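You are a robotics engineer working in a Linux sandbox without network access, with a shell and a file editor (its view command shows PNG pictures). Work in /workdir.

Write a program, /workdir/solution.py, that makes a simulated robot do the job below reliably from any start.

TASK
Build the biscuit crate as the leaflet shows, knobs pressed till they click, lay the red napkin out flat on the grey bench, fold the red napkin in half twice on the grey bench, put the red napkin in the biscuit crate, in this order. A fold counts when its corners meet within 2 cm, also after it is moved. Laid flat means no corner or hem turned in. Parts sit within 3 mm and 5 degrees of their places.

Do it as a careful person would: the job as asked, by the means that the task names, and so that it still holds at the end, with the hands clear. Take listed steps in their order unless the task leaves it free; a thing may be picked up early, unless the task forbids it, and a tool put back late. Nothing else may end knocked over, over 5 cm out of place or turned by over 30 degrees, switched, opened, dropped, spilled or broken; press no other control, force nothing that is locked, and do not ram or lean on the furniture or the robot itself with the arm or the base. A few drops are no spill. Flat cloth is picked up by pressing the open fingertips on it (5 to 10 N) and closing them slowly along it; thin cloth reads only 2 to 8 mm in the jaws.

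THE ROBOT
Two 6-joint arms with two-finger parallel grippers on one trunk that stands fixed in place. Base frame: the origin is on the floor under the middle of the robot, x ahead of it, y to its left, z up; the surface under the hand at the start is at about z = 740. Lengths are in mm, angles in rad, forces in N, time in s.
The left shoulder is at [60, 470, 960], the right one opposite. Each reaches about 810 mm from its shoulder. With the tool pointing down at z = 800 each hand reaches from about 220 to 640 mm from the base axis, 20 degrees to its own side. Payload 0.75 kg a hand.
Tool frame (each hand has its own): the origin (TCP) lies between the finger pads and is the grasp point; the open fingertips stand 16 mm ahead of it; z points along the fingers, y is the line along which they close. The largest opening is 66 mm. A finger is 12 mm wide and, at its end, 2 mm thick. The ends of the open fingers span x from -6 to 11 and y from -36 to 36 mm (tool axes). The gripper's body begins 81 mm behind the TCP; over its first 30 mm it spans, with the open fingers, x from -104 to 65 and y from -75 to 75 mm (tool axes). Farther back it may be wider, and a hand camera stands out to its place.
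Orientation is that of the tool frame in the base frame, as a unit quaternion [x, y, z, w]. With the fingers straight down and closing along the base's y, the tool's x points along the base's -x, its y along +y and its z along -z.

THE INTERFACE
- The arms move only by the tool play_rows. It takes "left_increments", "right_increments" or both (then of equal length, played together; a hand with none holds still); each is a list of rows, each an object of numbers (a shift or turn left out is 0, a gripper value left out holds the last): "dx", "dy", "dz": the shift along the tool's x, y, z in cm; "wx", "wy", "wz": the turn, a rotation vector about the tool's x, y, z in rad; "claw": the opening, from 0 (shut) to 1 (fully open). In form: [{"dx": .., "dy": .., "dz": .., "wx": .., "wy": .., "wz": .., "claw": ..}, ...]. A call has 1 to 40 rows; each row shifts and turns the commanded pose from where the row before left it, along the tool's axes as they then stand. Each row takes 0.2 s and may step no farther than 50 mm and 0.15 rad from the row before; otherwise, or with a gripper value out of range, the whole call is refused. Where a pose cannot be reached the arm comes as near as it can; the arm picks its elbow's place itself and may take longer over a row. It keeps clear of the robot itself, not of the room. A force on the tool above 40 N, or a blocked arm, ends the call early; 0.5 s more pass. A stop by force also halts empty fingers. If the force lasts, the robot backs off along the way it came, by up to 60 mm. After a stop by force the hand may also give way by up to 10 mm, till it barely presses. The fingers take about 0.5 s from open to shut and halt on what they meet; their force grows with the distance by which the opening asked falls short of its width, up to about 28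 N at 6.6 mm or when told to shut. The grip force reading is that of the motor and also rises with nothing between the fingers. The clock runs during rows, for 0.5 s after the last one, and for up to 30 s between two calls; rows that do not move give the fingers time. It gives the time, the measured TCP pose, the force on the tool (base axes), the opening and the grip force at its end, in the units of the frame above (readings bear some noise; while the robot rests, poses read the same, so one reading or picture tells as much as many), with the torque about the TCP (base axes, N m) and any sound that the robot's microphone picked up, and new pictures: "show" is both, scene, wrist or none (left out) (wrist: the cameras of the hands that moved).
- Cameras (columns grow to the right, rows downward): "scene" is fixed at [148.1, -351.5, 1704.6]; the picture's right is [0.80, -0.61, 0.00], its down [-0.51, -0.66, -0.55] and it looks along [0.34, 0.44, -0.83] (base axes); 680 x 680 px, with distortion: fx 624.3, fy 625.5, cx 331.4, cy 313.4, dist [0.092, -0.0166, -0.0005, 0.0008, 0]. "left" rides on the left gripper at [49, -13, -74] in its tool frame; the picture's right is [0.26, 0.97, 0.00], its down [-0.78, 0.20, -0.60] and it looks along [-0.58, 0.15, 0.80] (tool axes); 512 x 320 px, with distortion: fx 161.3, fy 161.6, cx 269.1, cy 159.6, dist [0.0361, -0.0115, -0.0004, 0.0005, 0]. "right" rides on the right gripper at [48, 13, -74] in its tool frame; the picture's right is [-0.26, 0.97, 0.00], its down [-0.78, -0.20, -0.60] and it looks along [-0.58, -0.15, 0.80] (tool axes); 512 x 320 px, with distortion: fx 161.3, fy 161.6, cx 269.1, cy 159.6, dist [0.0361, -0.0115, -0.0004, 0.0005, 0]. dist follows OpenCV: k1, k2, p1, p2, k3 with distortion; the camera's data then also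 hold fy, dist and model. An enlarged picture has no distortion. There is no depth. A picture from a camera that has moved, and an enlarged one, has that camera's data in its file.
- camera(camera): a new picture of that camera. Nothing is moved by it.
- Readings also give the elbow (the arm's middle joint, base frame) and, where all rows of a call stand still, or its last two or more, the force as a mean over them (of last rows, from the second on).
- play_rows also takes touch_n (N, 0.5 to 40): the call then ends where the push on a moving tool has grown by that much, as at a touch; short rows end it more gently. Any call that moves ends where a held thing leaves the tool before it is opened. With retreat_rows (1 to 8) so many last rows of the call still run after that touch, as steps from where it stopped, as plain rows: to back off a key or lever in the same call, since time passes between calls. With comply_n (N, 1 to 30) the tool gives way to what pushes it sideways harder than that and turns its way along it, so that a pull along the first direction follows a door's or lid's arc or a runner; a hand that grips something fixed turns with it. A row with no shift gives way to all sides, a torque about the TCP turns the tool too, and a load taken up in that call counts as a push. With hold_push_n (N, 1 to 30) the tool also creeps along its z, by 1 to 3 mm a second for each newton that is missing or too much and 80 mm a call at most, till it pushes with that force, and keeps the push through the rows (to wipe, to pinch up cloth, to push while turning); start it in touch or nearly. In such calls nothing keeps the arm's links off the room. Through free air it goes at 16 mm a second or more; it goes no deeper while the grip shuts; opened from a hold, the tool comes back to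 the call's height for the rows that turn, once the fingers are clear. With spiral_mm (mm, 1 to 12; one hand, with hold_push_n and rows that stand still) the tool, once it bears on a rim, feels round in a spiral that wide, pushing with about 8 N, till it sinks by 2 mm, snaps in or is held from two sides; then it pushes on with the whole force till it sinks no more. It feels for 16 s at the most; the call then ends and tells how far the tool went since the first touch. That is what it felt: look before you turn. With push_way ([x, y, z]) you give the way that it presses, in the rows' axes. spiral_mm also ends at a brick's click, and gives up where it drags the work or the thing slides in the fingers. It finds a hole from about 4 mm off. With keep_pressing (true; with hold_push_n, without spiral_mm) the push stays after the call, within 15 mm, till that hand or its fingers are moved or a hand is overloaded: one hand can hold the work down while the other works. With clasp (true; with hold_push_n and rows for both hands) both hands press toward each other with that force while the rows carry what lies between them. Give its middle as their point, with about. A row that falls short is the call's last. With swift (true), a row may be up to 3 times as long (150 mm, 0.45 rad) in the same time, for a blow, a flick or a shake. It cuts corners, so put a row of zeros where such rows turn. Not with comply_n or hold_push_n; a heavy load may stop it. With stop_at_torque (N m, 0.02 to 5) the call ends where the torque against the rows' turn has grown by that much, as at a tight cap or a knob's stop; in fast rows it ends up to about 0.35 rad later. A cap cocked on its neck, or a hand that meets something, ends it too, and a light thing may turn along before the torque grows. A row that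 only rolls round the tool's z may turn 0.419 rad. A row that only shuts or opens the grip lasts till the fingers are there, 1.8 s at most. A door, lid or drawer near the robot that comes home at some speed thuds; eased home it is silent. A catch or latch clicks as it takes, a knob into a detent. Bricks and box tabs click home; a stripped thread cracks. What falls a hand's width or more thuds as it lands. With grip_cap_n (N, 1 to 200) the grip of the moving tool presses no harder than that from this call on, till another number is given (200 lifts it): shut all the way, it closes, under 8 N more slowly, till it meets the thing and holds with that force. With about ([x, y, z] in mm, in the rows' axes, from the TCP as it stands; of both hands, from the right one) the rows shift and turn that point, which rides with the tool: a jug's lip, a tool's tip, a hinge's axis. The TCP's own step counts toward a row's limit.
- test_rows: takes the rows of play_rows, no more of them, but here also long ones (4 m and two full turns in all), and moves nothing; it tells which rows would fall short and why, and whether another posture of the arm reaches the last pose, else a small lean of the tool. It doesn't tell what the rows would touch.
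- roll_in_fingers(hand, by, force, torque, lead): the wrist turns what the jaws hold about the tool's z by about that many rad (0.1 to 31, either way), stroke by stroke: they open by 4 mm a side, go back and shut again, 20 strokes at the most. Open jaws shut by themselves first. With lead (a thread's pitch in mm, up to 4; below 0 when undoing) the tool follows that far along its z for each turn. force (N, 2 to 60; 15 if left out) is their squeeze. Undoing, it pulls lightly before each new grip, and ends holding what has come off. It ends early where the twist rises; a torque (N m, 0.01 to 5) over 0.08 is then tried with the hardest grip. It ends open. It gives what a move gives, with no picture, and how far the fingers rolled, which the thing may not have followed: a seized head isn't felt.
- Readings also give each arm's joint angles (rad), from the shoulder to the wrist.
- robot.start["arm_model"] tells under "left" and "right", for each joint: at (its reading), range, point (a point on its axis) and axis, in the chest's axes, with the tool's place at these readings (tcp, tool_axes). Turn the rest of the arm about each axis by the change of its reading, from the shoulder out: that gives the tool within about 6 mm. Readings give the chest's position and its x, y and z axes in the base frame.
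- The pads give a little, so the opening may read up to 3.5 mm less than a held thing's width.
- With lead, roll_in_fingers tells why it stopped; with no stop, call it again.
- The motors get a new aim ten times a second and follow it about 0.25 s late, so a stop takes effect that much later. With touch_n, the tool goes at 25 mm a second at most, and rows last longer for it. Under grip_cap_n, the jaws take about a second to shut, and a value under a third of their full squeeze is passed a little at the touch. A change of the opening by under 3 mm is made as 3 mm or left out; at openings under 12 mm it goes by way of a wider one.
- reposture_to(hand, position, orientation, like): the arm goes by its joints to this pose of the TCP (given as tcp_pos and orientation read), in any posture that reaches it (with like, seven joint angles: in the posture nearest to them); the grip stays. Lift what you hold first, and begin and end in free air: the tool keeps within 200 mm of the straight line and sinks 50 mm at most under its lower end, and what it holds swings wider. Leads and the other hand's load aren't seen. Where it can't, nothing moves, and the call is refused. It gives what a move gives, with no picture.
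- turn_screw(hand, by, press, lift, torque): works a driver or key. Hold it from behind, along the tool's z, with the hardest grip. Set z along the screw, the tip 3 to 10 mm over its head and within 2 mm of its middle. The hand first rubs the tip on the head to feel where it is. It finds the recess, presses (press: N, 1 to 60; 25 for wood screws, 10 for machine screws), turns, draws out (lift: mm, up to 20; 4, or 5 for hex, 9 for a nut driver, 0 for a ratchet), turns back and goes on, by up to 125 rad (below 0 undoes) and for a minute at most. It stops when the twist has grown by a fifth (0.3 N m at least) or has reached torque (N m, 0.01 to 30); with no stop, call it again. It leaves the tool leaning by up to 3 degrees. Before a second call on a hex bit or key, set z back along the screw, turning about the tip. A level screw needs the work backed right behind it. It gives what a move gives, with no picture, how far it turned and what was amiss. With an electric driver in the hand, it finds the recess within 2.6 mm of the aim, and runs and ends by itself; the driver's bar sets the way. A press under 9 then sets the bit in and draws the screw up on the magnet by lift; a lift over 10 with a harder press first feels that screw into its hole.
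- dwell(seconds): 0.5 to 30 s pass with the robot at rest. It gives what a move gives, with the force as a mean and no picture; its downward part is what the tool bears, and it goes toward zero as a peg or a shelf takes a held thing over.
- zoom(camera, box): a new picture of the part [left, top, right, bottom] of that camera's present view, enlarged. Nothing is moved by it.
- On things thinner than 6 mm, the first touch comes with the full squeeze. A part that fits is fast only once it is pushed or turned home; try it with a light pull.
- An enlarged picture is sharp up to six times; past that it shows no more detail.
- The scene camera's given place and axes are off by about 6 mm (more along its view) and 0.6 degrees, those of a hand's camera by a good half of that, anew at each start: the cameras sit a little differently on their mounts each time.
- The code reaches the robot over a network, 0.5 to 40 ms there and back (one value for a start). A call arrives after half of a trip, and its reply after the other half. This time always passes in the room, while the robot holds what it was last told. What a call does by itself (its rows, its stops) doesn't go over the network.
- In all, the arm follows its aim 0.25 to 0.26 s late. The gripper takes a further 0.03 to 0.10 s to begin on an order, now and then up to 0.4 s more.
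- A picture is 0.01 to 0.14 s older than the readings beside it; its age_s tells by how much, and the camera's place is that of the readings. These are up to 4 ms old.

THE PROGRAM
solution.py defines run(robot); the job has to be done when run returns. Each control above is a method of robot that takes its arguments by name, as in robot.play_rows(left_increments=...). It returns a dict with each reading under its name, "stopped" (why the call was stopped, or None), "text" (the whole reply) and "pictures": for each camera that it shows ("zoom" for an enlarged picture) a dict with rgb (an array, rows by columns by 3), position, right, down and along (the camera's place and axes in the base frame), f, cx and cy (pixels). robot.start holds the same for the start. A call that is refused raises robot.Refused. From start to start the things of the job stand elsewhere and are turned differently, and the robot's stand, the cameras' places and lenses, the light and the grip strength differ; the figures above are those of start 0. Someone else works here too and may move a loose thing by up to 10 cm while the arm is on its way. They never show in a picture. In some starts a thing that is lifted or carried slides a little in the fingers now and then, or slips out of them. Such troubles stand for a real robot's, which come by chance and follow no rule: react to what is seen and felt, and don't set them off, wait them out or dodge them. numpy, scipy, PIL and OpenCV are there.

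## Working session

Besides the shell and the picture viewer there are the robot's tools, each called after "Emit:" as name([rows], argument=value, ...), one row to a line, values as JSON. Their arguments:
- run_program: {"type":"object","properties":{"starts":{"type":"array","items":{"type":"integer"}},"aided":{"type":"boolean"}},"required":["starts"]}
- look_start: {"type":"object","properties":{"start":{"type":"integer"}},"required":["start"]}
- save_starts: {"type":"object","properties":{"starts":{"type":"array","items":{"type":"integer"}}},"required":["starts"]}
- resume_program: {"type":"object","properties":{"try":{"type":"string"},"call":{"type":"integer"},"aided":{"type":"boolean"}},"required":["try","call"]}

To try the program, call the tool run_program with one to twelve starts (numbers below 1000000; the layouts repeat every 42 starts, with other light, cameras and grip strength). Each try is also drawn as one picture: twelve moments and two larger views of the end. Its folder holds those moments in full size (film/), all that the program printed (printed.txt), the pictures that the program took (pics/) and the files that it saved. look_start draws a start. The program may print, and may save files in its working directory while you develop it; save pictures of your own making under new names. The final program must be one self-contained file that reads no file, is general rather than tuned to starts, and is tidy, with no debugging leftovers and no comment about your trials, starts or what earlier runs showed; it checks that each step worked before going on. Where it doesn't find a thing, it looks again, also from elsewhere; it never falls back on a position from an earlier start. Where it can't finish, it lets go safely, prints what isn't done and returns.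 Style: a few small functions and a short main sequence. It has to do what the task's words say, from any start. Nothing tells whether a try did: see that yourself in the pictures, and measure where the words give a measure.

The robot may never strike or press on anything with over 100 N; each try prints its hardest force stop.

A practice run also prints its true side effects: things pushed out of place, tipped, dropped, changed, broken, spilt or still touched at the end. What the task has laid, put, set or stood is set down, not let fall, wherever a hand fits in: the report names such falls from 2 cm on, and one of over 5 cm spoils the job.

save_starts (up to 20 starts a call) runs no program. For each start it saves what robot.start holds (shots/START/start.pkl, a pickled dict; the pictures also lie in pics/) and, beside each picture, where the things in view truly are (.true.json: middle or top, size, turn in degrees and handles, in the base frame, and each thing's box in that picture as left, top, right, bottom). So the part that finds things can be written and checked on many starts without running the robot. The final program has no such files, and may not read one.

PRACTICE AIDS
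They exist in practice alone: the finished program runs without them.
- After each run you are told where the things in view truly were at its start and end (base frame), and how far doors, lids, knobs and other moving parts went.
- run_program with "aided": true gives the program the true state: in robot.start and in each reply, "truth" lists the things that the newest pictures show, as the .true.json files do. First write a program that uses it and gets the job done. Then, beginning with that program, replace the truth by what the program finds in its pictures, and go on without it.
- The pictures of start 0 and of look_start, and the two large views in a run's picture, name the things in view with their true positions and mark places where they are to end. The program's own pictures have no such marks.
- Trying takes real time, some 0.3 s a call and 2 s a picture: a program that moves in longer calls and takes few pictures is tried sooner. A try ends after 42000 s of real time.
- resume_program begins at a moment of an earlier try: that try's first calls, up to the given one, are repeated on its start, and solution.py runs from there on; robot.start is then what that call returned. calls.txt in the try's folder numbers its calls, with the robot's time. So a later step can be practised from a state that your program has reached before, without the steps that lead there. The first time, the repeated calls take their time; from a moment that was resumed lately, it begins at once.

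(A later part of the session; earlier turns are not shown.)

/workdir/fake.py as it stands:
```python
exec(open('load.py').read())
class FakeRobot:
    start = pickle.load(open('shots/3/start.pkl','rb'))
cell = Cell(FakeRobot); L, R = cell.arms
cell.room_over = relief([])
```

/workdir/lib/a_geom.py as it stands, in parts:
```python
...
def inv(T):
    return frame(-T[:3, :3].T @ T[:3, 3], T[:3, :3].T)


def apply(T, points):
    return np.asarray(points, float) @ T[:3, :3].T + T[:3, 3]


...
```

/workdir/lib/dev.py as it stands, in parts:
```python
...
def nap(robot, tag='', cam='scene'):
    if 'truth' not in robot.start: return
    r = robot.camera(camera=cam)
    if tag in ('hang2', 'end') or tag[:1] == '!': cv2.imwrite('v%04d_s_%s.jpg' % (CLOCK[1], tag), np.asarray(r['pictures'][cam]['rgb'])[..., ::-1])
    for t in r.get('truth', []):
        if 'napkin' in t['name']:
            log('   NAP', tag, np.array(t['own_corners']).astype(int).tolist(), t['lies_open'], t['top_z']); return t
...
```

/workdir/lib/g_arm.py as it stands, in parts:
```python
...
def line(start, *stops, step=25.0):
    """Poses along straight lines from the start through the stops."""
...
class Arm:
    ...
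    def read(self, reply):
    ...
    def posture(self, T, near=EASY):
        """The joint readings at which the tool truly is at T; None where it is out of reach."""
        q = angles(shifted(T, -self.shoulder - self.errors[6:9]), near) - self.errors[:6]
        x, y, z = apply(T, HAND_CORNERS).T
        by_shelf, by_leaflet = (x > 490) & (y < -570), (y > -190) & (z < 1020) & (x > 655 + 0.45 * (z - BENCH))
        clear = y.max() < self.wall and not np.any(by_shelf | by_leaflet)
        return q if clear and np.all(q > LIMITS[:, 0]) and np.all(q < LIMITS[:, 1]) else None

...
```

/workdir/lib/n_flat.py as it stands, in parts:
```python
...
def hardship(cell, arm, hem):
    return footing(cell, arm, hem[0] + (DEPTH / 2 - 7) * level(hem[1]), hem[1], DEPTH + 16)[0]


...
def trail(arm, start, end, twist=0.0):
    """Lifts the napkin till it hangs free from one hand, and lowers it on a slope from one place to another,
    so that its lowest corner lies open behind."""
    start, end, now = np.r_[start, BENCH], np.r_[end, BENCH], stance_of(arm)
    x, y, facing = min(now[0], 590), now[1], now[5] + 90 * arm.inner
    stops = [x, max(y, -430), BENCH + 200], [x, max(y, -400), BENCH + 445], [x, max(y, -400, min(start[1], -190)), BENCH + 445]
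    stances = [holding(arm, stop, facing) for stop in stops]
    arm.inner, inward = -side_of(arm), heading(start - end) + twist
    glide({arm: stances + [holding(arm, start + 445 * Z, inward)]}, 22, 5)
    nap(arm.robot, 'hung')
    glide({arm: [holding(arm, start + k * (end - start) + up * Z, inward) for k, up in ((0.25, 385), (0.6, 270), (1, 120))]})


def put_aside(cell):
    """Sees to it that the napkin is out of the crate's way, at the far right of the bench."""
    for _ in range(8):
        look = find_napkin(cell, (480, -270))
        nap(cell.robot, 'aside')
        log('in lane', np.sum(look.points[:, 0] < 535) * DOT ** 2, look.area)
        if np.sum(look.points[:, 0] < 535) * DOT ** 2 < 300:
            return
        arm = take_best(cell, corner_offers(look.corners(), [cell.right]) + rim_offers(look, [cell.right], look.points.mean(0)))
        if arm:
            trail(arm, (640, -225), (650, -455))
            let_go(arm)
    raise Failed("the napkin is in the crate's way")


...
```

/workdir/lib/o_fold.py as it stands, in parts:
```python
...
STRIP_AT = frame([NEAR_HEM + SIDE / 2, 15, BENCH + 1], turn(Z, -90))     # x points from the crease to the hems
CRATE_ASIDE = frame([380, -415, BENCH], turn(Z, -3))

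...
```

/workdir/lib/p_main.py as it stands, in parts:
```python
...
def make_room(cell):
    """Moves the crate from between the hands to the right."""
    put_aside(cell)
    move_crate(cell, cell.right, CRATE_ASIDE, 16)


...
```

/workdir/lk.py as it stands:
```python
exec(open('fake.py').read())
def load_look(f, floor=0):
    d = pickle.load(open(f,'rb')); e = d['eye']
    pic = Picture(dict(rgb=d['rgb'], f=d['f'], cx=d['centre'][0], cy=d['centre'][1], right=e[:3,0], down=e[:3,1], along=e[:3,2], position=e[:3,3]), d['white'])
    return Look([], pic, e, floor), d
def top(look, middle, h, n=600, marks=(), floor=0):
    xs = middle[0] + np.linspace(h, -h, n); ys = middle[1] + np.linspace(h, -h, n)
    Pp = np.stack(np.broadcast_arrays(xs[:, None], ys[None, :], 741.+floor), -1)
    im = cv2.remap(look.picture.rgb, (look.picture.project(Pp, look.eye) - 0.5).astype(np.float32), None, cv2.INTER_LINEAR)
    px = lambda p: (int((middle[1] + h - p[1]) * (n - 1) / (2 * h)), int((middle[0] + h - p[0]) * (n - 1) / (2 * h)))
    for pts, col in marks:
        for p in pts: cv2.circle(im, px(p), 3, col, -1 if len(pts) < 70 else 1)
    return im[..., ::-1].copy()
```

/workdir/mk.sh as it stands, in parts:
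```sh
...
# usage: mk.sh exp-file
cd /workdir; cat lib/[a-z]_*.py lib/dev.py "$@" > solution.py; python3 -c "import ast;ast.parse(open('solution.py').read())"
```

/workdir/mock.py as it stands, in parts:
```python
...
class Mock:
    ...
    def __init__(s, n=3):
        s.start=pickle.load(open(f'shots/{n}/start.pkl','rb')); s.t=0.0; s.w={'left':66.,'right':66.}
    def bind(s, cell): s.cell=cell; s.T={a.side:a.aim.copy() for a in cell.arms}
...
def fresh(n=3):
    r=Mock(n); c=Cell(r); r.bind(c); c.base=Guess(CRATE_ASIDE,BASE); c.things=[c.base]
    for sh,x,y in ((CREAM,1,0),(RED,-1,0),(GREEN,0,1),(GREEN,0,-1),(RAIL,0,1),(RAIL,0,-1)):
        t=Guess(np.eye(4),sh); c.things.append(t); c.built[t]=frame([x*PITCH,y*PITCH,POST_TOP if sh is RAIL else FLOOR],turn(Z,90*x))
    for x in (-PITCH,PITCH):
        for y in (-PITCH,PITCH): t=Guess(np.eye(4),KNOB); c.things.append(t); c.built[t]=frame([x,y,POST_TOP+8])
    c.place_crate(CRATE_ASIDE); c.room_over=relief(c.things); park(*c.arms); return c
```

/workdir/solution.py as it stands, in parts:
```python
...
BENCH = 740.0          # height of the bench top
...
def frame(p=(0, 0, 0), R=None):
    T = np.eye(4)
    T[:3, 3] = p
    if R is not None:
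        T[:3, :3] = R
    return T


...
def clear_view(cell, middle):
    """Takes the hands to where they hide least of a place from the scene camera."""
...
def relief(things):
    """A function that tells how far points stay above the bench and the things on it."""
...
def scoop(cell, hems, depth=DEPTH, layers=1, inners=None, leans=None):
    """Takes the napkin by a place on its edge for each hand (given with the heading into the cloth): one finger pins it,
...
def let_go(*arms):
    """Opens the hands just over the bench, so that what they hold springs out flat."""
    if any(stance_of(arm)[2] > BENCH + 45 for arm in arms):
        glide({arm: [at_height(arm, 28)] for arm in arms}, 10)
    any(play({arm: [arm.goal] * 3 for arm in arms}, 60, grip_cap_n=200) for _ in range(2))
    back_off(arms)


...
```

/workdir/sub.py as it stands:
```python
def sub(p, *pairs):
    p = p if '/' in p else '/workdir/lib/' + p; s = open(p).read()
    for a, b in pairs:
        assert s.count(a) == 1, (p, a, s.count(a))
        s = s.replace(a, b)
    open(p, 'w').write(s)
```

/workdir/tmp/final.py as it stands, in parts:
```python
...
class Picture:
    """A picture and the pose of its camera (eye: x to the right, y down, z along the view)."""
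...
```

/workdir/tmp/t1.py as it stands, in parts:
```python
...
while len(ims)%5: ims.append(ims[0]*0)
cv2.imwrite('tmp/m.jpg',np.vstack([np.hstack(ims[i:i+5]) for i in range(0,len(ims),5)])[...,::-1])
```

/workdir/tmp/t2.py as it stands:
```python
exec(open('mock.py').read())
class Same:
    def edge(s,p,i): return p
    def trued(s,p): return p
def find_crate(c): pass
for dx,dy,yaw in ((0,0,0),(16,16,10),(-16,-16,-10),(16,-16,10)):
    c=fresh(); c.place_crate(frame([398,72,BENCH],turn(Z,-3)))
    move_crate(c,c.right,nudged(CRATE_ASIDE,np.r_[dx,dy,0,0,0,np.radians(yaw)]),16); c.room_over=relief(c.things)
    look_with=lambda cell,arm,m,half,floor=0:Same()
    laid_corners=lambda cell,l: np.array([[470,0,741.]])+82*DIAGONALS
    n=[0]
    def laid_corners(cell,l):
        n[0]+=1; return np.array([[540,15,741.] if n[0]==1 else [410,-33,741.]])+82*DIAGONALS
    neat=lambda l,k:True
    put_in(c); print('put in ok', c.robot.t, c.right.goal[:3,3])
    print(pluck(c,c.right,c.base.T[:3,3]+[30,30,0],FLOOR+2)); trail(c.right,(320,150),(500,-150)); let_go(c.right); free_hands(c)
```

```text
    for c in [np.array(t['centre']) for t in r['truth'] if t['name'] == name and 'napkin' not in name]:
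                       ~^^^^^^^^^^
KeyError: 'centre'

start 20: the program crashed; ended at 3 s after 1 calls; force stops 0; side effects: none; picture: runs/092_start20/film.png
truly, at the start (base frame, mm): crate base middle [462.0, 97.0, 779.0], turned -90.0 degrees; green fir side middle [472.0, 402.0, 773.0], turned 0.0 degrees; red star side middle [472.0, 367.0, 773.0], turned 0.0 degrees; cream arched side middle [472.0, 332.0, 784.0], turned 0.0 degrees; green fir side middle [473.0, 297.0, 773.0], turned 0.0 degrees; handle rail middle [472.0, 483.0, 781.0], turned 0.0 degrees; handle rail middle [472.0, 440.0, 781.0], turned 0.0 degrees; red corner knob middle [309.0, 520.0, 751.0], turned 24.0 degrees; red corner knob middle [291.0, 257.0, 751.0], turned -85.0 degrees; red corner knob middle [277.0, 328.0, 754.0], turned -136.0 degrees; red corner knob middle [335.0, 393.0, 759.0], turned 11.0 degrees; red napkin middle [483.0, -229.0, 757.0], its own corners [[442.0, -255.0, 740.0], [388.0, -229.0, 757.0], [435.0, -199.0, 771.0], [572.0, -304.0, 741.0]], 25% lying open; grey bench top [645.0, 30.0, 740.0], turned 90.0 degrees; biscuit crate top [462.0, 97.0, 749.0], turned -90.0 degrees; crate parts board middle [447.0, 387.0, 750.0], turned -90.0 degrees
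truly, at the end (base frame, mm): crate base middle [462.0, 97.0, 779.0], turned -90.0 degrees; green fir side middle [472.0, 402.0, 773.0], turned 0.0 degrees; red star side middle [472.0, 367.0, 773.0], turned 0.0 degrees; cream arched side middle [472.0, 332.0, 784.0], turned 0.0 degrees; green fir side middle [473.0, 297.0, 773.0], turned 0.0 degrees; handle rail middle [472.0, 483.0, 781.0], turned 0.0 degrees; handle rail middle [472.0, 440.0, 781.0], turned 0.0 degrees; red corner knob middle [309.0, 520.0, 751.0], turned 24.0 degrees; red corner knob middle [291.0, 257.0, 751.0], turned -85.0 degrees; red corner knob middle [277.0, 328.0, 754.0], turned -136.0 degrees; red corner knob middle [335.0, 393.0, 759.0], turned 11.0 degrees; red napkin middle [483.0, -229.0, 757.0], its own corners [[442.0, -255.0, 740.0], [388.0, -229.0, 757.0], [435.0, -199.0, 771.0], [572.0, -304.0, 741.0]], 25% lying open; grey bench top [645.0, 30.0, 740.0], turned 90.0 degrees; biscuit crate top [462.0, 97.0, 749.0], turned -90.0 degrees; crate parts board middle [447.0, 387.0, 750.0], turned -90.0 degrees
Traceback (most recent call last):
  File "solution.py", line 2214, in run
    build_crate(cell)
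    ~~~~~~~~~~~^^^^^^
  File "solution.py", line 2344, in build_crate
    try: _build(cell)
         ~~~~~~^^^^^^
  File "solution.py", line 2182, in build_crate
    parts = survey(cell)
  File "solution.py", line 795, in survey
    clear_view(cell, (450, 90))
    ~~~~~~~~~~^^^^^^^^^^^^^^^^^
  File "solution.py", line 758, in clear_view
    park(*cell.arms)
    ~~~~^^^^^^^^^^^^
  File "solution.py", line 746, in park
    arm.swing(T)
    ~~~~~~~~~^^^
  File "solution.py", line 642, in swing
    self.reposture(*(coming or (T, q)))
    ~~~~~~~~~~~~~~^^^^^^^^^^^^^^^^^^^^^
  File "solution.py", line 651, in reposture
    self.took(self.robot.reposture_to(
              ~~~~~~~~~~~~~~~~~~~~~~~^
  File "solution.py", line 2242, in g
    for c in [np.array(t['centre']) for t in r['truth'] if t['name'] == name and 'napkin' not in name]:
                       ~^^^^^^^^^^
KeyError: 'centre'

start 27: the program crashed; ended at 3 s after 1 calls; force stops 0; side effects: none; picture: runs/092_start27/film.png
truly, at the start (base frame, mm): crate base middle [496.0, 105.0, 779.0], turned -106.0 degrees; green fir side middle [478.0, 413.0, 773.0], turned 3.0 degrees; red star side middle [479.0, 378.0, 773.0], turned 3.0 degrees; cream arched side middle [481.0, 343.0, 784.0], turned 3.0 degrees; green fir side middle [482.0, 308.0, 773.0], turned 3.0 degrees; handle rail middle [474.0, 494.0, 781.0], turned 3.0 degrees; handle rail middle [476.0, 451.0, 781.0], turned 3.0 degrees; red corner knob middle [269.0, 515.0, 750.0], turned -31.0 degrees; red corner knob middle [312.0, 418.0, 762.0], turned -87.0 degrees; red corner knob middle [315.0, 364.0, 762.0], turned -87.0 degrees; red corner knob middle [340.0, 330.0, 759.0], turned 40.0 degrees; red napkin middle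 [429.0, -221.0, 754.0], its own corners [[393.0, -251.0, 741.0], [334.0, -197.0, 741.0], [431.0, -51.0, 741.0], [556.0, -288.0, 743.0]], 38% lying open; grey bench top [645.0, 30.0, 740.0], turned 90.0 degrees; biscuit crate top [496.0, 105.0, 749.0], turned -106.0 degrees; crate parts board middle [453.0, 397.0, 750.0], turned -87.0 degrees
truly, at the end (base frame, mm): crate base middle [496.0, 105.0, 779.0], turned -106.0 degrees; green fir side middle [478.0, 413.0, 773.0], turned 3.0 degrees; red star side middle [479.0, 378.0, 773.0], turned 3.0 degrees; cream arched side middle [481.0, 343.0, 784.0], turned 3.0 degrees; green fir side middle [482.0, 308.0, 773.0], turned 3.0 degrees; handle rail middle [474.0, 494.0, 781.0], turned 3.0 degrees; handle rail middle [476.0, 451.0, 781.0], turned 3.0 degrees; red corner knob middle [269.0, 515.0, 750.0], turned -31.0 degrees; red corner knob middle [312.0, 418.0, 762.0], turned -87.0 degrees; red corner knob middle [315.0, 364.0, 762.0], turned -87.0 degrees; red corner knob middle [340.0, 330.0, 759.0], turned 40.0 degrees; red napkin middle [429.0, -221.0, 754.0], its own corners [[393.0, -251.0, 741.0], [334.0, -197.0, 741.0], [431.0, -51.0, 741.0], [556.0, -288.0, 743.0]], 38% lying open; grey bench top [645.0, 30.0, 740.0], turned 90.0 degrees; biscuit crate top [496.0, 105.0, 749.0], turned -106.0 degrees; crate parts board middle [453.0, 397.0, 750.0], turned -87.0 degrees
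Traceback (most recent call last):
  File "solution.py", line 2214, in run
    build_crate(cell)
    ~~~~~~~~~~~^^^^^^
  File "solution.py", line 2344, in build_crate
    try: _build(cell)
         ~~~~~~^^^^^^
  File "solution.py", line 2182, in build_crate
    parts = survey(cell)
  File "solution.py", line 795, in survey
    clear_view(cell, (450, 90))
    ~~~~~~~~~~^^^^^^^^^^^^^^^^^
  File "solution.py", line 758, in clear_view
    park(*cell.arms)
    ~~~~^^^^^^^^^^^^
  File "solution.py", line 746, in park
    arm.swing(T)
    ~~~~~~~~~^^^
  File "solution.py", line 642, in swing
    self.reposture(*(coming or (T, q)))
    ~~~~~~~~~~~~~~^^^^^^^^^^^^^^^^^^^^^
  File "solution.py", line 651, in reposture
    self.took(self.robot.reposture_to(
              ~~~~~~~~~~~~~~~~~~~~~~~^
  File "solution.py", line 2242, in g
    for c in [np.array(t['centre']) for t in r['truth'] if t['name'] == name and 'napkin' not in name]:
                       ~^^^^^^^^^^
KeyError: 'centre'

start 31: the program crashed; ended at 3 s after 1 calls; force stops 0; side effects: none; picture: runs/092_start31/film.png
truly, at the start (base frame, mm): crate base middle [446.0, 48.0, 779.0], turned -85.0 degrees; green fir side middle [487.0, 420.0, 773.0], turned 5.0 degrees; red star side middle [490.0, 385.0, 773.0], turned 5.0 degrees; cream arched side middle [493.0, 350.0, 784.0], turned 5.0 degrees; green fir side middle [496.0, 315.0, 773.0], turned 5.0 degrees; handle rail middle [479.0, 501.0, 781.0], turned 5.0 degrees; handle rail middle [483.0, 458.0, 781.0], turned 5.0 degrees; red corner knob middle [318.0, 493.0, 759.0], turned 93.0 degrees; red corner knob middle [321.0, 417.0, 762.0], turned -85.0 degrees; red corner knob middle [311.0, 372.0, 759.0], turned 109.0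 degrees; red corner knob middle [276.0, 320.0, 751.0], turned -139.0 degrees; red napkin middle [483.0, -229.0, 757.0], its own corners [[441.0, -255.0, 740.0], [388.0, -229.0, 757.0], [434.0, -199.0, 771.0], [572.0, -304.0, 741.0]], 25% lying open; grey bench top [645.0, 30.0, 740.0], turned 90.0 degrees; biscuit crate top [446.0, 48.0, 749.0], turned -85.0 degrees; crate parts board middle [463.0, 403.0, 750.0], turned -85.0 degrees
truly, at the end (base frame, mm): crate base middle [446.0, 48.0, 779.0], turned -85.0 degrees; green fir side middle [487.0, 420.0, 773.0], turned 5.0 degrees; red star side middle [490.0, 385.0, 773.0], turned 5.0 degrees; cream arched side middle [493.0, 350.0, 784.0], turned 5.0 degrees; green fir side middle [496.0, 315.0, 773.0], turned 5.0 degrees; handle rail middle [479.0, 501.0, 781.0], turned 5.0 degrees; handle rail middle [483.0, 458.0, 781.0], turned 5.0 degrees; red corner knob middle [318.0, 493.0, 759.0], turned 93.0 degrees; red corner knob middle [321.0, 417.0, 762.0], turned -85.0 degrees; red corner knob middle [311.0, 372.0, 759.0], turned 109.0 degrees; red corner knob middle [276.0, 320.0, 751.0], turned -139.0 degrees; red napkin middle [483.0, -229.0, 757.0], its own corners [[441.0, -255.0, 740.0], [388.0, -229.0, 757.0], [434.0, -199.0, 771.0], [572.0, -304.0, 741.0]], 25% lying open; grey bench top [645.0, 30.0, 740.0], turned 90.0 degrees; biscuit crate top [446.0, 48.0, 749.0], turned -85.0 degrees; crate parts board middle [463.0, 403.0, 750.0], turned -85.0 degrees
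Traceback (most recent call last):
  File "solution.py", line 2214, in run
    build_crate(cell)
    ~~~~~~~~~~~^^^^^^
  File "solution.py", line 2344, in build_crate
    try: _build(cell)
         ~~~~~~^^^^^^
  File "solution.py", line 2182, in build_crate
    parts = survey(cell)
  File "solution.py", line 795, in survey
    clear_view(cell, (450, 90))
    ~~~~~~~~~~^^^^^^^^^^^^^^^^^
  File "solution.py", line 758, in clear_view
    park(*cell.arms)
    ~~~~^^^^^^^^^^^^
  File "solution.py", line 746, in park
    arm.swing(T)
    ~~~~~~~~~^^^
  File "solution.py", line 642, in swing
    self.reposture(*(coming or (T, q)))
    ~~~~~~~~~~~~~~^^^^^^^^^^^^^^^^^^^^^
  File "solution.py", line 651, in reposture
    self.took(self.robot.reposture_to(
              ~~~~~~~~~~~~~~~~~~~~~~~^
  File "solution.py", line 2242, in g
    for c in [np.array(t['centre']) for t in r['truth'] if t['name'] == name and 'napkin' not in name]:
                       ~^^^^^^^^^^
KeyError: 'centre'

start 35: the program crashed; ended at 3 s after 1 calls; force stops 0; side effects: none; picture: runs/092_start35/film.png
truly, at the start (base frame, mm): crate base middle [489.0, 43.0, 779.0], turned -85.0 degrees; green fir side middle [485.0, 413.0, 773.0], turned 0.0 degrees; red star side middle [485.0, 378.0, 773.0], turned 0.0 degrees; cream arched side middle [485.0, 343.0, 784.0], turned 0.0 degrees; green fir side middle [485.0, 308.0, 773.0], turned 0.0 degrees; handle rail middle [485.0, 494.0, 781.0], turned 0.0 degrees; handle rail middle [485.0, 451.0, 781.0], turned 0.0 degrees; red corner knob middle [320.0, 478.0, 762.0], turned -90.0 degrees; red corner knob middle [282.0, 516.0, 751.0], turned 93.0 degrees; red corner knob middle [285.0, 259.0, 751.0], turned -166.0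 degrees; red corner knob middle [331.0, 408.0, 759.0], turned 82.0 degrees; red napkin middle [483.0, -229.0, 757.0], its own corners [[441.0, -255.0, 740.0], [388.0, -229.0, 757.0], [434.0, -199.0, 771.0], [572.0, -304.0, 741.0]], 25% lying open; grey bench top [645.0, 30.0, 740.0], turned 90.0 degrees; biscuit crate top [489.0, 43.0, 749.0], turned -85.0 degrees; crate parts board middle [460.0, 398.0, 750.0], turned -90.0 degrees
truly, at the end (base frame, mm): crate base middle [489.0, 43.0, 779.0], turned -85.0 degrees; green fir side middle [485.0, 413.0, 773.0], turned 0.0 degrees; red star side middle [485.0, 378.0, 773.0], turned 0.0 degrees; cream arched side middle [485.0, 343.0, 784.0], turned 0.0 degrees; green fir side middle [485.0, 308.0, 773.0], turned 0.0 degrees; handle rail middle [485.0, 494.0, 781.0], turned 0.0 degrees; handle rail middle [485.0, 451.0, 781.0], turned 0.0 degrees; red corner knob middle [320.0, 478.0, 762.0], turned -90.0 degrees; red corner knob middle [282.0, 516.0, 751.0], turned 93.0 degrees; red corner knob middle [285.0, 259.0, 751.0], turned -166.0 degrees; red corner knob middle [331.0, 408.0, 759.0], turned 82.0 degrees; red napkin middle [483.0, -229.0, 757.0], its own corners [[441.0, -255.0, 740.0], [388.0, -229.0, 757.0], [434.0, -199.0, 771.0], [572.0, -304.0, 741.0]], 25% lying open; grey bench top [645.0, 30.0, 740.0], turned 90.0 degrees; biscuit crate top [489.0, 43.0, 749.0], turned -85.0 degrees; crate parts board middle [460.0, 398.0, 750.0], turned -90.0 degrees
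Traceback (most recent call last):
  File "solution.py", line 2214, in run
    build_crate(cell)
    ~~~~~~~~~~~^^^^^^
  File "solution.py", line 2344, in build_crate
    try: _build(cell)
         ~~~~~~^^^^^^
  File "solution.py", line 2182, in build_crate
    parts = survey(cell)
  File "solution.py", line 795, in survey
    clear_view(cell, (450, 90))
    ~~~~~~~~~~^^^^^^^^^^^^^^^^^
  File "solution.py", line 758, in clear_view
    park(*cell.arms)
    ~~~~^^^^^^^^^^^^
  File "solution.py", line 746, in park
    arm.swing(T)
    ~~~~~~~~~^^^
  File "solution.py", line 642, in swing
    self.reposture(*(coming or (T, q)))
    ~~~~~~~~~~~~~~^^^^^^^^^^^^^^^^^^^^^
  File "solution.py", line 651, in reposture
    self.took(self.robot.reposture_to(
              ~~~~~~~~~~~~~~~~~~~~~~~^
  File "solution.py", line 2242, in g
    for c in [np.array(t['centre']) for t in r['truth'] if t['name'] == name and 'napkin' not in name]:
                       ~^^^^^^^^^^
KeyError: 'centre'

start 40: the program crashed; ended at 2 s after 1 calls; force stops 0; side effects: none; picture: runs/092_start40/film.png
truly, at the start (base frame, mm): crate base middle [426.0, 28.0, 779.0], turned -82.0 degrees; green fir side middle [484.0, 417.0, 773.0], turned 0.0 degrees; red star side middle [484.0, 382.0, 773.0], turned 0.0 degrees; cream arched side middle [484.0, 347.0, 784.0], turned 0.0 degrees; green fir side middle [484.0, 312.0, 773.0], turned 0.0 degrees; handle rail middle [485.0, 498.0, 781.0], turned 0.0 degrees; handle rail middle [485.0, 455.0, 781.0], turned 0.0 degrees; red corner knob middle [277.0, 485.0, 751.0], turned -171.0 degrees; red corner knob middle [267.0, 349.0, 750.0], turned 45.0 degrees; red corner knob middle [319.0, 376.0, 762.0], turned -90.0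 degrees; red corner knob middle [328.0, 238.0, 750.0], turned 64.0 degrees; red napkin middle [410.0, -219.0, 757.0], its own corners [[370.0, -245.0, 741.0], [328.0, -189.0, 744.0], [424.0, -93.0, 757.0], [524.0, -291.0, 741.0]], 34% lying open; grey bench top [645.0, 30.0, 740.0], turned 90.0 degrees; biscuit crate top [426.0, 28.0, 749.0], turned -82.0 degrees; crate parts board middle [459.0, 402.0, 750.0], turned -90.0 degrees
truly, at the end (base frame, mm): crate base middle [426.0, 28.0, 779.0], turned -82.0 degrees; green fir side middle [484.0, 417.0, 773.0], turned 0.0 degrees; red star side middle [484.0, 382.0, 773.0], turned 0.0 degrees; cream arched side middle [484.0, 347.0, 784.0], turned 0.0 degrees; green fir side middle [484.0, 312.0, 773.0], turned 0.0 degrees; handle rail middle [485.0, 498.0, 781.0], turned 0.0 degrees; handle rail middle [485.0, 455.0, 781.0], turned 0.0 degrees; red corner knob middle [277.0, 485.0, 751.0], turned -171.0 degrees; red corner knob middle [267.0, 349.0, 750.0], turned 45.0 degrees; red corner knob middle [319.0, 376.0, 762.0], turned -90.0 degrees; red corner knob middle [328.0, 238.0, 750.0], turned 64.0 degrees; red napkin middle [410.0, -219.0, 757.0], its own corners [[370.0, -245.0, 741.0], [328.0, -189.0, 744.0], [424.0, -93.0, 757.0], [524.0, -291.0, 741.0]], 34% lying open; grey bench top [645.0, 30.0, 740.0], turned 90.0 degrees; biscuit crate top [426.0, 28.0, 749.0], turned -82.0 degrees; crate parts board middle [459.0, 402.0, 750.0], turned -90.0 degrees
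Traceback (most recent call last):
  File "solution.py", line 2214, in run
    build_crate(cell)
    ~~~~~~~~~~~^^^^^^
  File "solution.py", line 2344, in build_crate
    try: _build(cell)
         ~~~~~~^^^^^^
  File "solution.py", line 2182, in build_crate
    parts = survey(cell)
  File "solution.py", line 795, in survey
    clear_view(cell, (450, 90))
    ~~~~~~~~~~^^^^^^^^^^^^^^^^^
  File "solution.py", line 758, in clear_view
    park(*cell.arms)
    ~~~~^^^^^^^^^^^^
  File "solution.py", line 746, in park
    arm.swing(T)
    ~~~~~~~~~^^^
  File "solution.py", line 642, in swing
    self.reposture(*(coming or (T, q)))
    ~~~~~~~~~~~~~~^^^^^^^^^^^^^^^^^^^^^
  File "solution.py", line 651, in reposture
    self.took(self.robot.reposture_to(
              ~~~~~~~~~~~~~~~~~~~~~~~^
  File "solution.py", line 2242, in g
    for c in [np.array(t['centre']) for t in r['truth'] if t['name'] == name and 'napkin' not in name]:
                       ~^^^^^^^^^^
KeyError: 'centre'
```

```bash
cd /workdir && python3 - <<'E'
from sub import sub
sub('lib/dev.py', ("if t['name'] == name and 'napkin' not in name]", "if t['name'] == name and 'centre' in t and 'napkin' not in name]"))
import glob, json, collections
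c=collections.defaultdict(list); h=collections.defaultdict(list)
for f in glob.glob('shots/*/pics/*scene.true.json'):
    d=json.load(open(f)); d=d if isinstance(d,list) else d.get('things',d)
    n=int(f.split('/')[1])
    for t in d:
        if 'bench' in t['name']: c[tuple(t['top'][:2])].append(n)
        if 'napkin' in t['name']: h[tuple(round(v/4)*4 for v in t['centre'][:2])].append(n)
for k in c: print(k, sorted(c[k]))
print({k:len(v) for k,v in h.items()})
E
python3 - <<'E'
import cv2,numpy as np
ims=[cv2.imread(f'/workdir/runs/{r}')  for r in ()]
E
ls runs/092_start11 runs/092_start11/film | head -20
```

```text
(645.0, 30.0) [0, 1, 2, 3, 4, 5, 6, 7, 8, 9, 10, 12, 13, 14, 15, 16, 17, 18, 19, 20, 21, 22, 23, 24, 25, 26, 27, 28, 29, 30, 31, 33, 34, 35, 36, 37, 38, 39, 40, 42, 43, 44]
(645.0, 80.0) [11, 32, 41]
{(428, -244): 1, (484, -228): 20, (444, -264): 2, (412, -228): 1, (432, -216): 1, (416, -252): 1, (428, -220): 1, (436, -220): 3, (440, -152): 1, (428, -212): 1, (420, -252): 1, (432, -208): 1, (436, -224): 1, (420, -232): 1, (420, -200): 1, (424, -208): 1, (440, -240): 1, (444, -236): 1, (440, -212): 1, (424, -212): 1, (432, -272): 1, (408, -220): 1, (412, -216): 1}
runs/092_start11:
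calls.txt
film
film.png
log.txt
pics
printed.txt
solution.py

runs/092_start11/film:
00_0s.png
01_0s.png
02_0s.png
03_0s.png
04_0s.png
05_0s.png
06_2s.png
07_2s.png
08_2s.png
09_2s.png
```

```bash
cd /workdir && python3 - <<'E'
exec(open('lk.py').read())
ims=[]
for n in (11,41,2):
    st=pickle.load(open(f'shots/{n}/start.pkl','rb')); p=Picture(st['pictures']['scene'])
    xs=np.linspace(900,150,375); ys=np.linspace(100,-750,425)
    Pp=np.stack(np.broadcast_arrays(xs[:,None],ys[None,:],740.),-1)
    loc=apply(inv(p.eye),Pp); fl=loc[...,:2]/loc[...,2:]; r2=(fl**2).sum(-1,keepdims=True); d=st['pictures']['scene']['dist']
    px=p.centre+p.f*fl*(1+d[0]*r2+d[1]*r2**2)
    im=cv2.remap(p.rgb,px.astype(np.float32),None,cv2.INTER_LINEAR).copy()
    for y in range(-700,100,100): cv2.line(im,((100-y)//2,0),((100-y)//2,8),(255,255,0)); cv2.putText(im,str(y),((100-y)//2-14,20),0,0.35,(255,255,0))
    for x in range(200,900,100): cv2.putText(im,str(x),(0,(900-x)//2),0,0.35,(0,0,255))
    ims.append(im)
cv2.imwrite('tmp/m.jpg',np.hstack(ims)[...,::-1])
E
```

```text
(no output)
```

View /workdir/tmp/m.jpg

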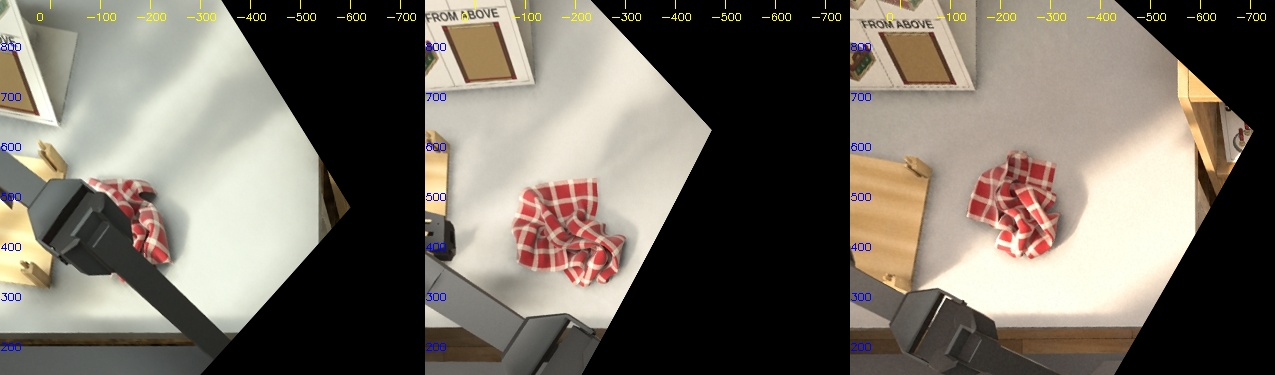

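```bash
cd /workdir && python3 - <<'E'
from sub import sub
sub('lib/g_arm.py', ("(x > 490) & (y < -570)", "(x > 500) & (y < -540)"))
sub('lib/n_flat.py', ("trail(arm, (640, -225), (650, -455))", "trail(arm, (632, -215), (640, -410))"),
 ("[x, max(y, -430), BENCH + 200], [x, max(y, -400), BENCH + 445], [x, max(y, -400, min(start[1], -190)), BENCH + 445]",
  "[x, max(y, -400), BENCH + 200], [x, max(y, -380), BENCH + 445], [x, max(y, min(start[1], -190)), BENCH + 445]"))
sub('lib/o_fold.py', ("frame([380, -415, BENCH]", "frame([378, -402, BENCH]"))
sub('lib/p_main.py', ("CRATE_ASIDE, 16)", "CRATE_ASIDE, 13)"))
E
cat > tmp/t3.py <<'E'
exec(open('mock.py').read())
log=lambda *a:None
class Same:
    def edge(s,p,i): return p
look_with=lambda *a:Same()
bad=0
for x,y in ((570,-304),(522,-210),(400,-250),(600,-420),(680,-400),(690,-250),(560,-440)):
    for inward in range(0,360,60):
        c=fresh(); c.things=[]; c.room_over=relief([])
        try:
            if hardship(c,c.right,(np.array([x,y,741.]),inward))<9 and scoop(c,{c.right:(np.array([x,y,741.]),inward)}):
                trail(c.right,(632,-215),(640,-410)); let_go(c.right); clear_view(c,(600,-300))
            else: print('none',x,y,inward)
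        except Failed as e: print(x,y,inward,e)
E
python3 tmp/t3.py; python3 tmp/t2.py 2>&1 | grep -c "put in ok"; ./mk.sh exp/full.py; python3 - <<'E'
import os; os.chdir('/workdir/tmp')
g={}; exec(open('/workdir/solution.py').read(), g)
import pickle, json, glob
class R:
    start=pickle.load(open('/workdir/shots/3/start.pkl','rb')); Refused=Exception
    def camera(s,**k):
        d=json.load(open(glob.glob('/workdir/shots/3/pics/*scene.true.json')[0])); return dict(clock=1.0, truth=d if isinstance(d,list) else d['things'], text='', pictures=s.start['pictures'])
s=g['Spy'](R()); g['CLOCK'][1]=20; s.start['truth']=[]; g['gaps'](s,'x',4); print(open('log.txt').read()[-300:])
E
```

```text
none 680 -400 0
none 680 -400 180
none 690 -250 0
none 690 -250 60
none 690 -250 180
none 690 -250 240
560 -440 240 the right arm cannot reach [ 554. -458.  735.]
4
 1 #21    TRUTH crate parts board [450. 390. 750.]
   1 #21    TRUTH handle rail [475. 486. 781.]
   1 #21    TRUTH handle rail [475. 443. 781.]
   1 #21    NAP x [[388, -284, 741], [329, -239, 754], [415, -145, 741], [532, -329, 741]] 0.35 805.00
   1 #21       gaps x [75, 142, 151, 128, 222, 218]
```

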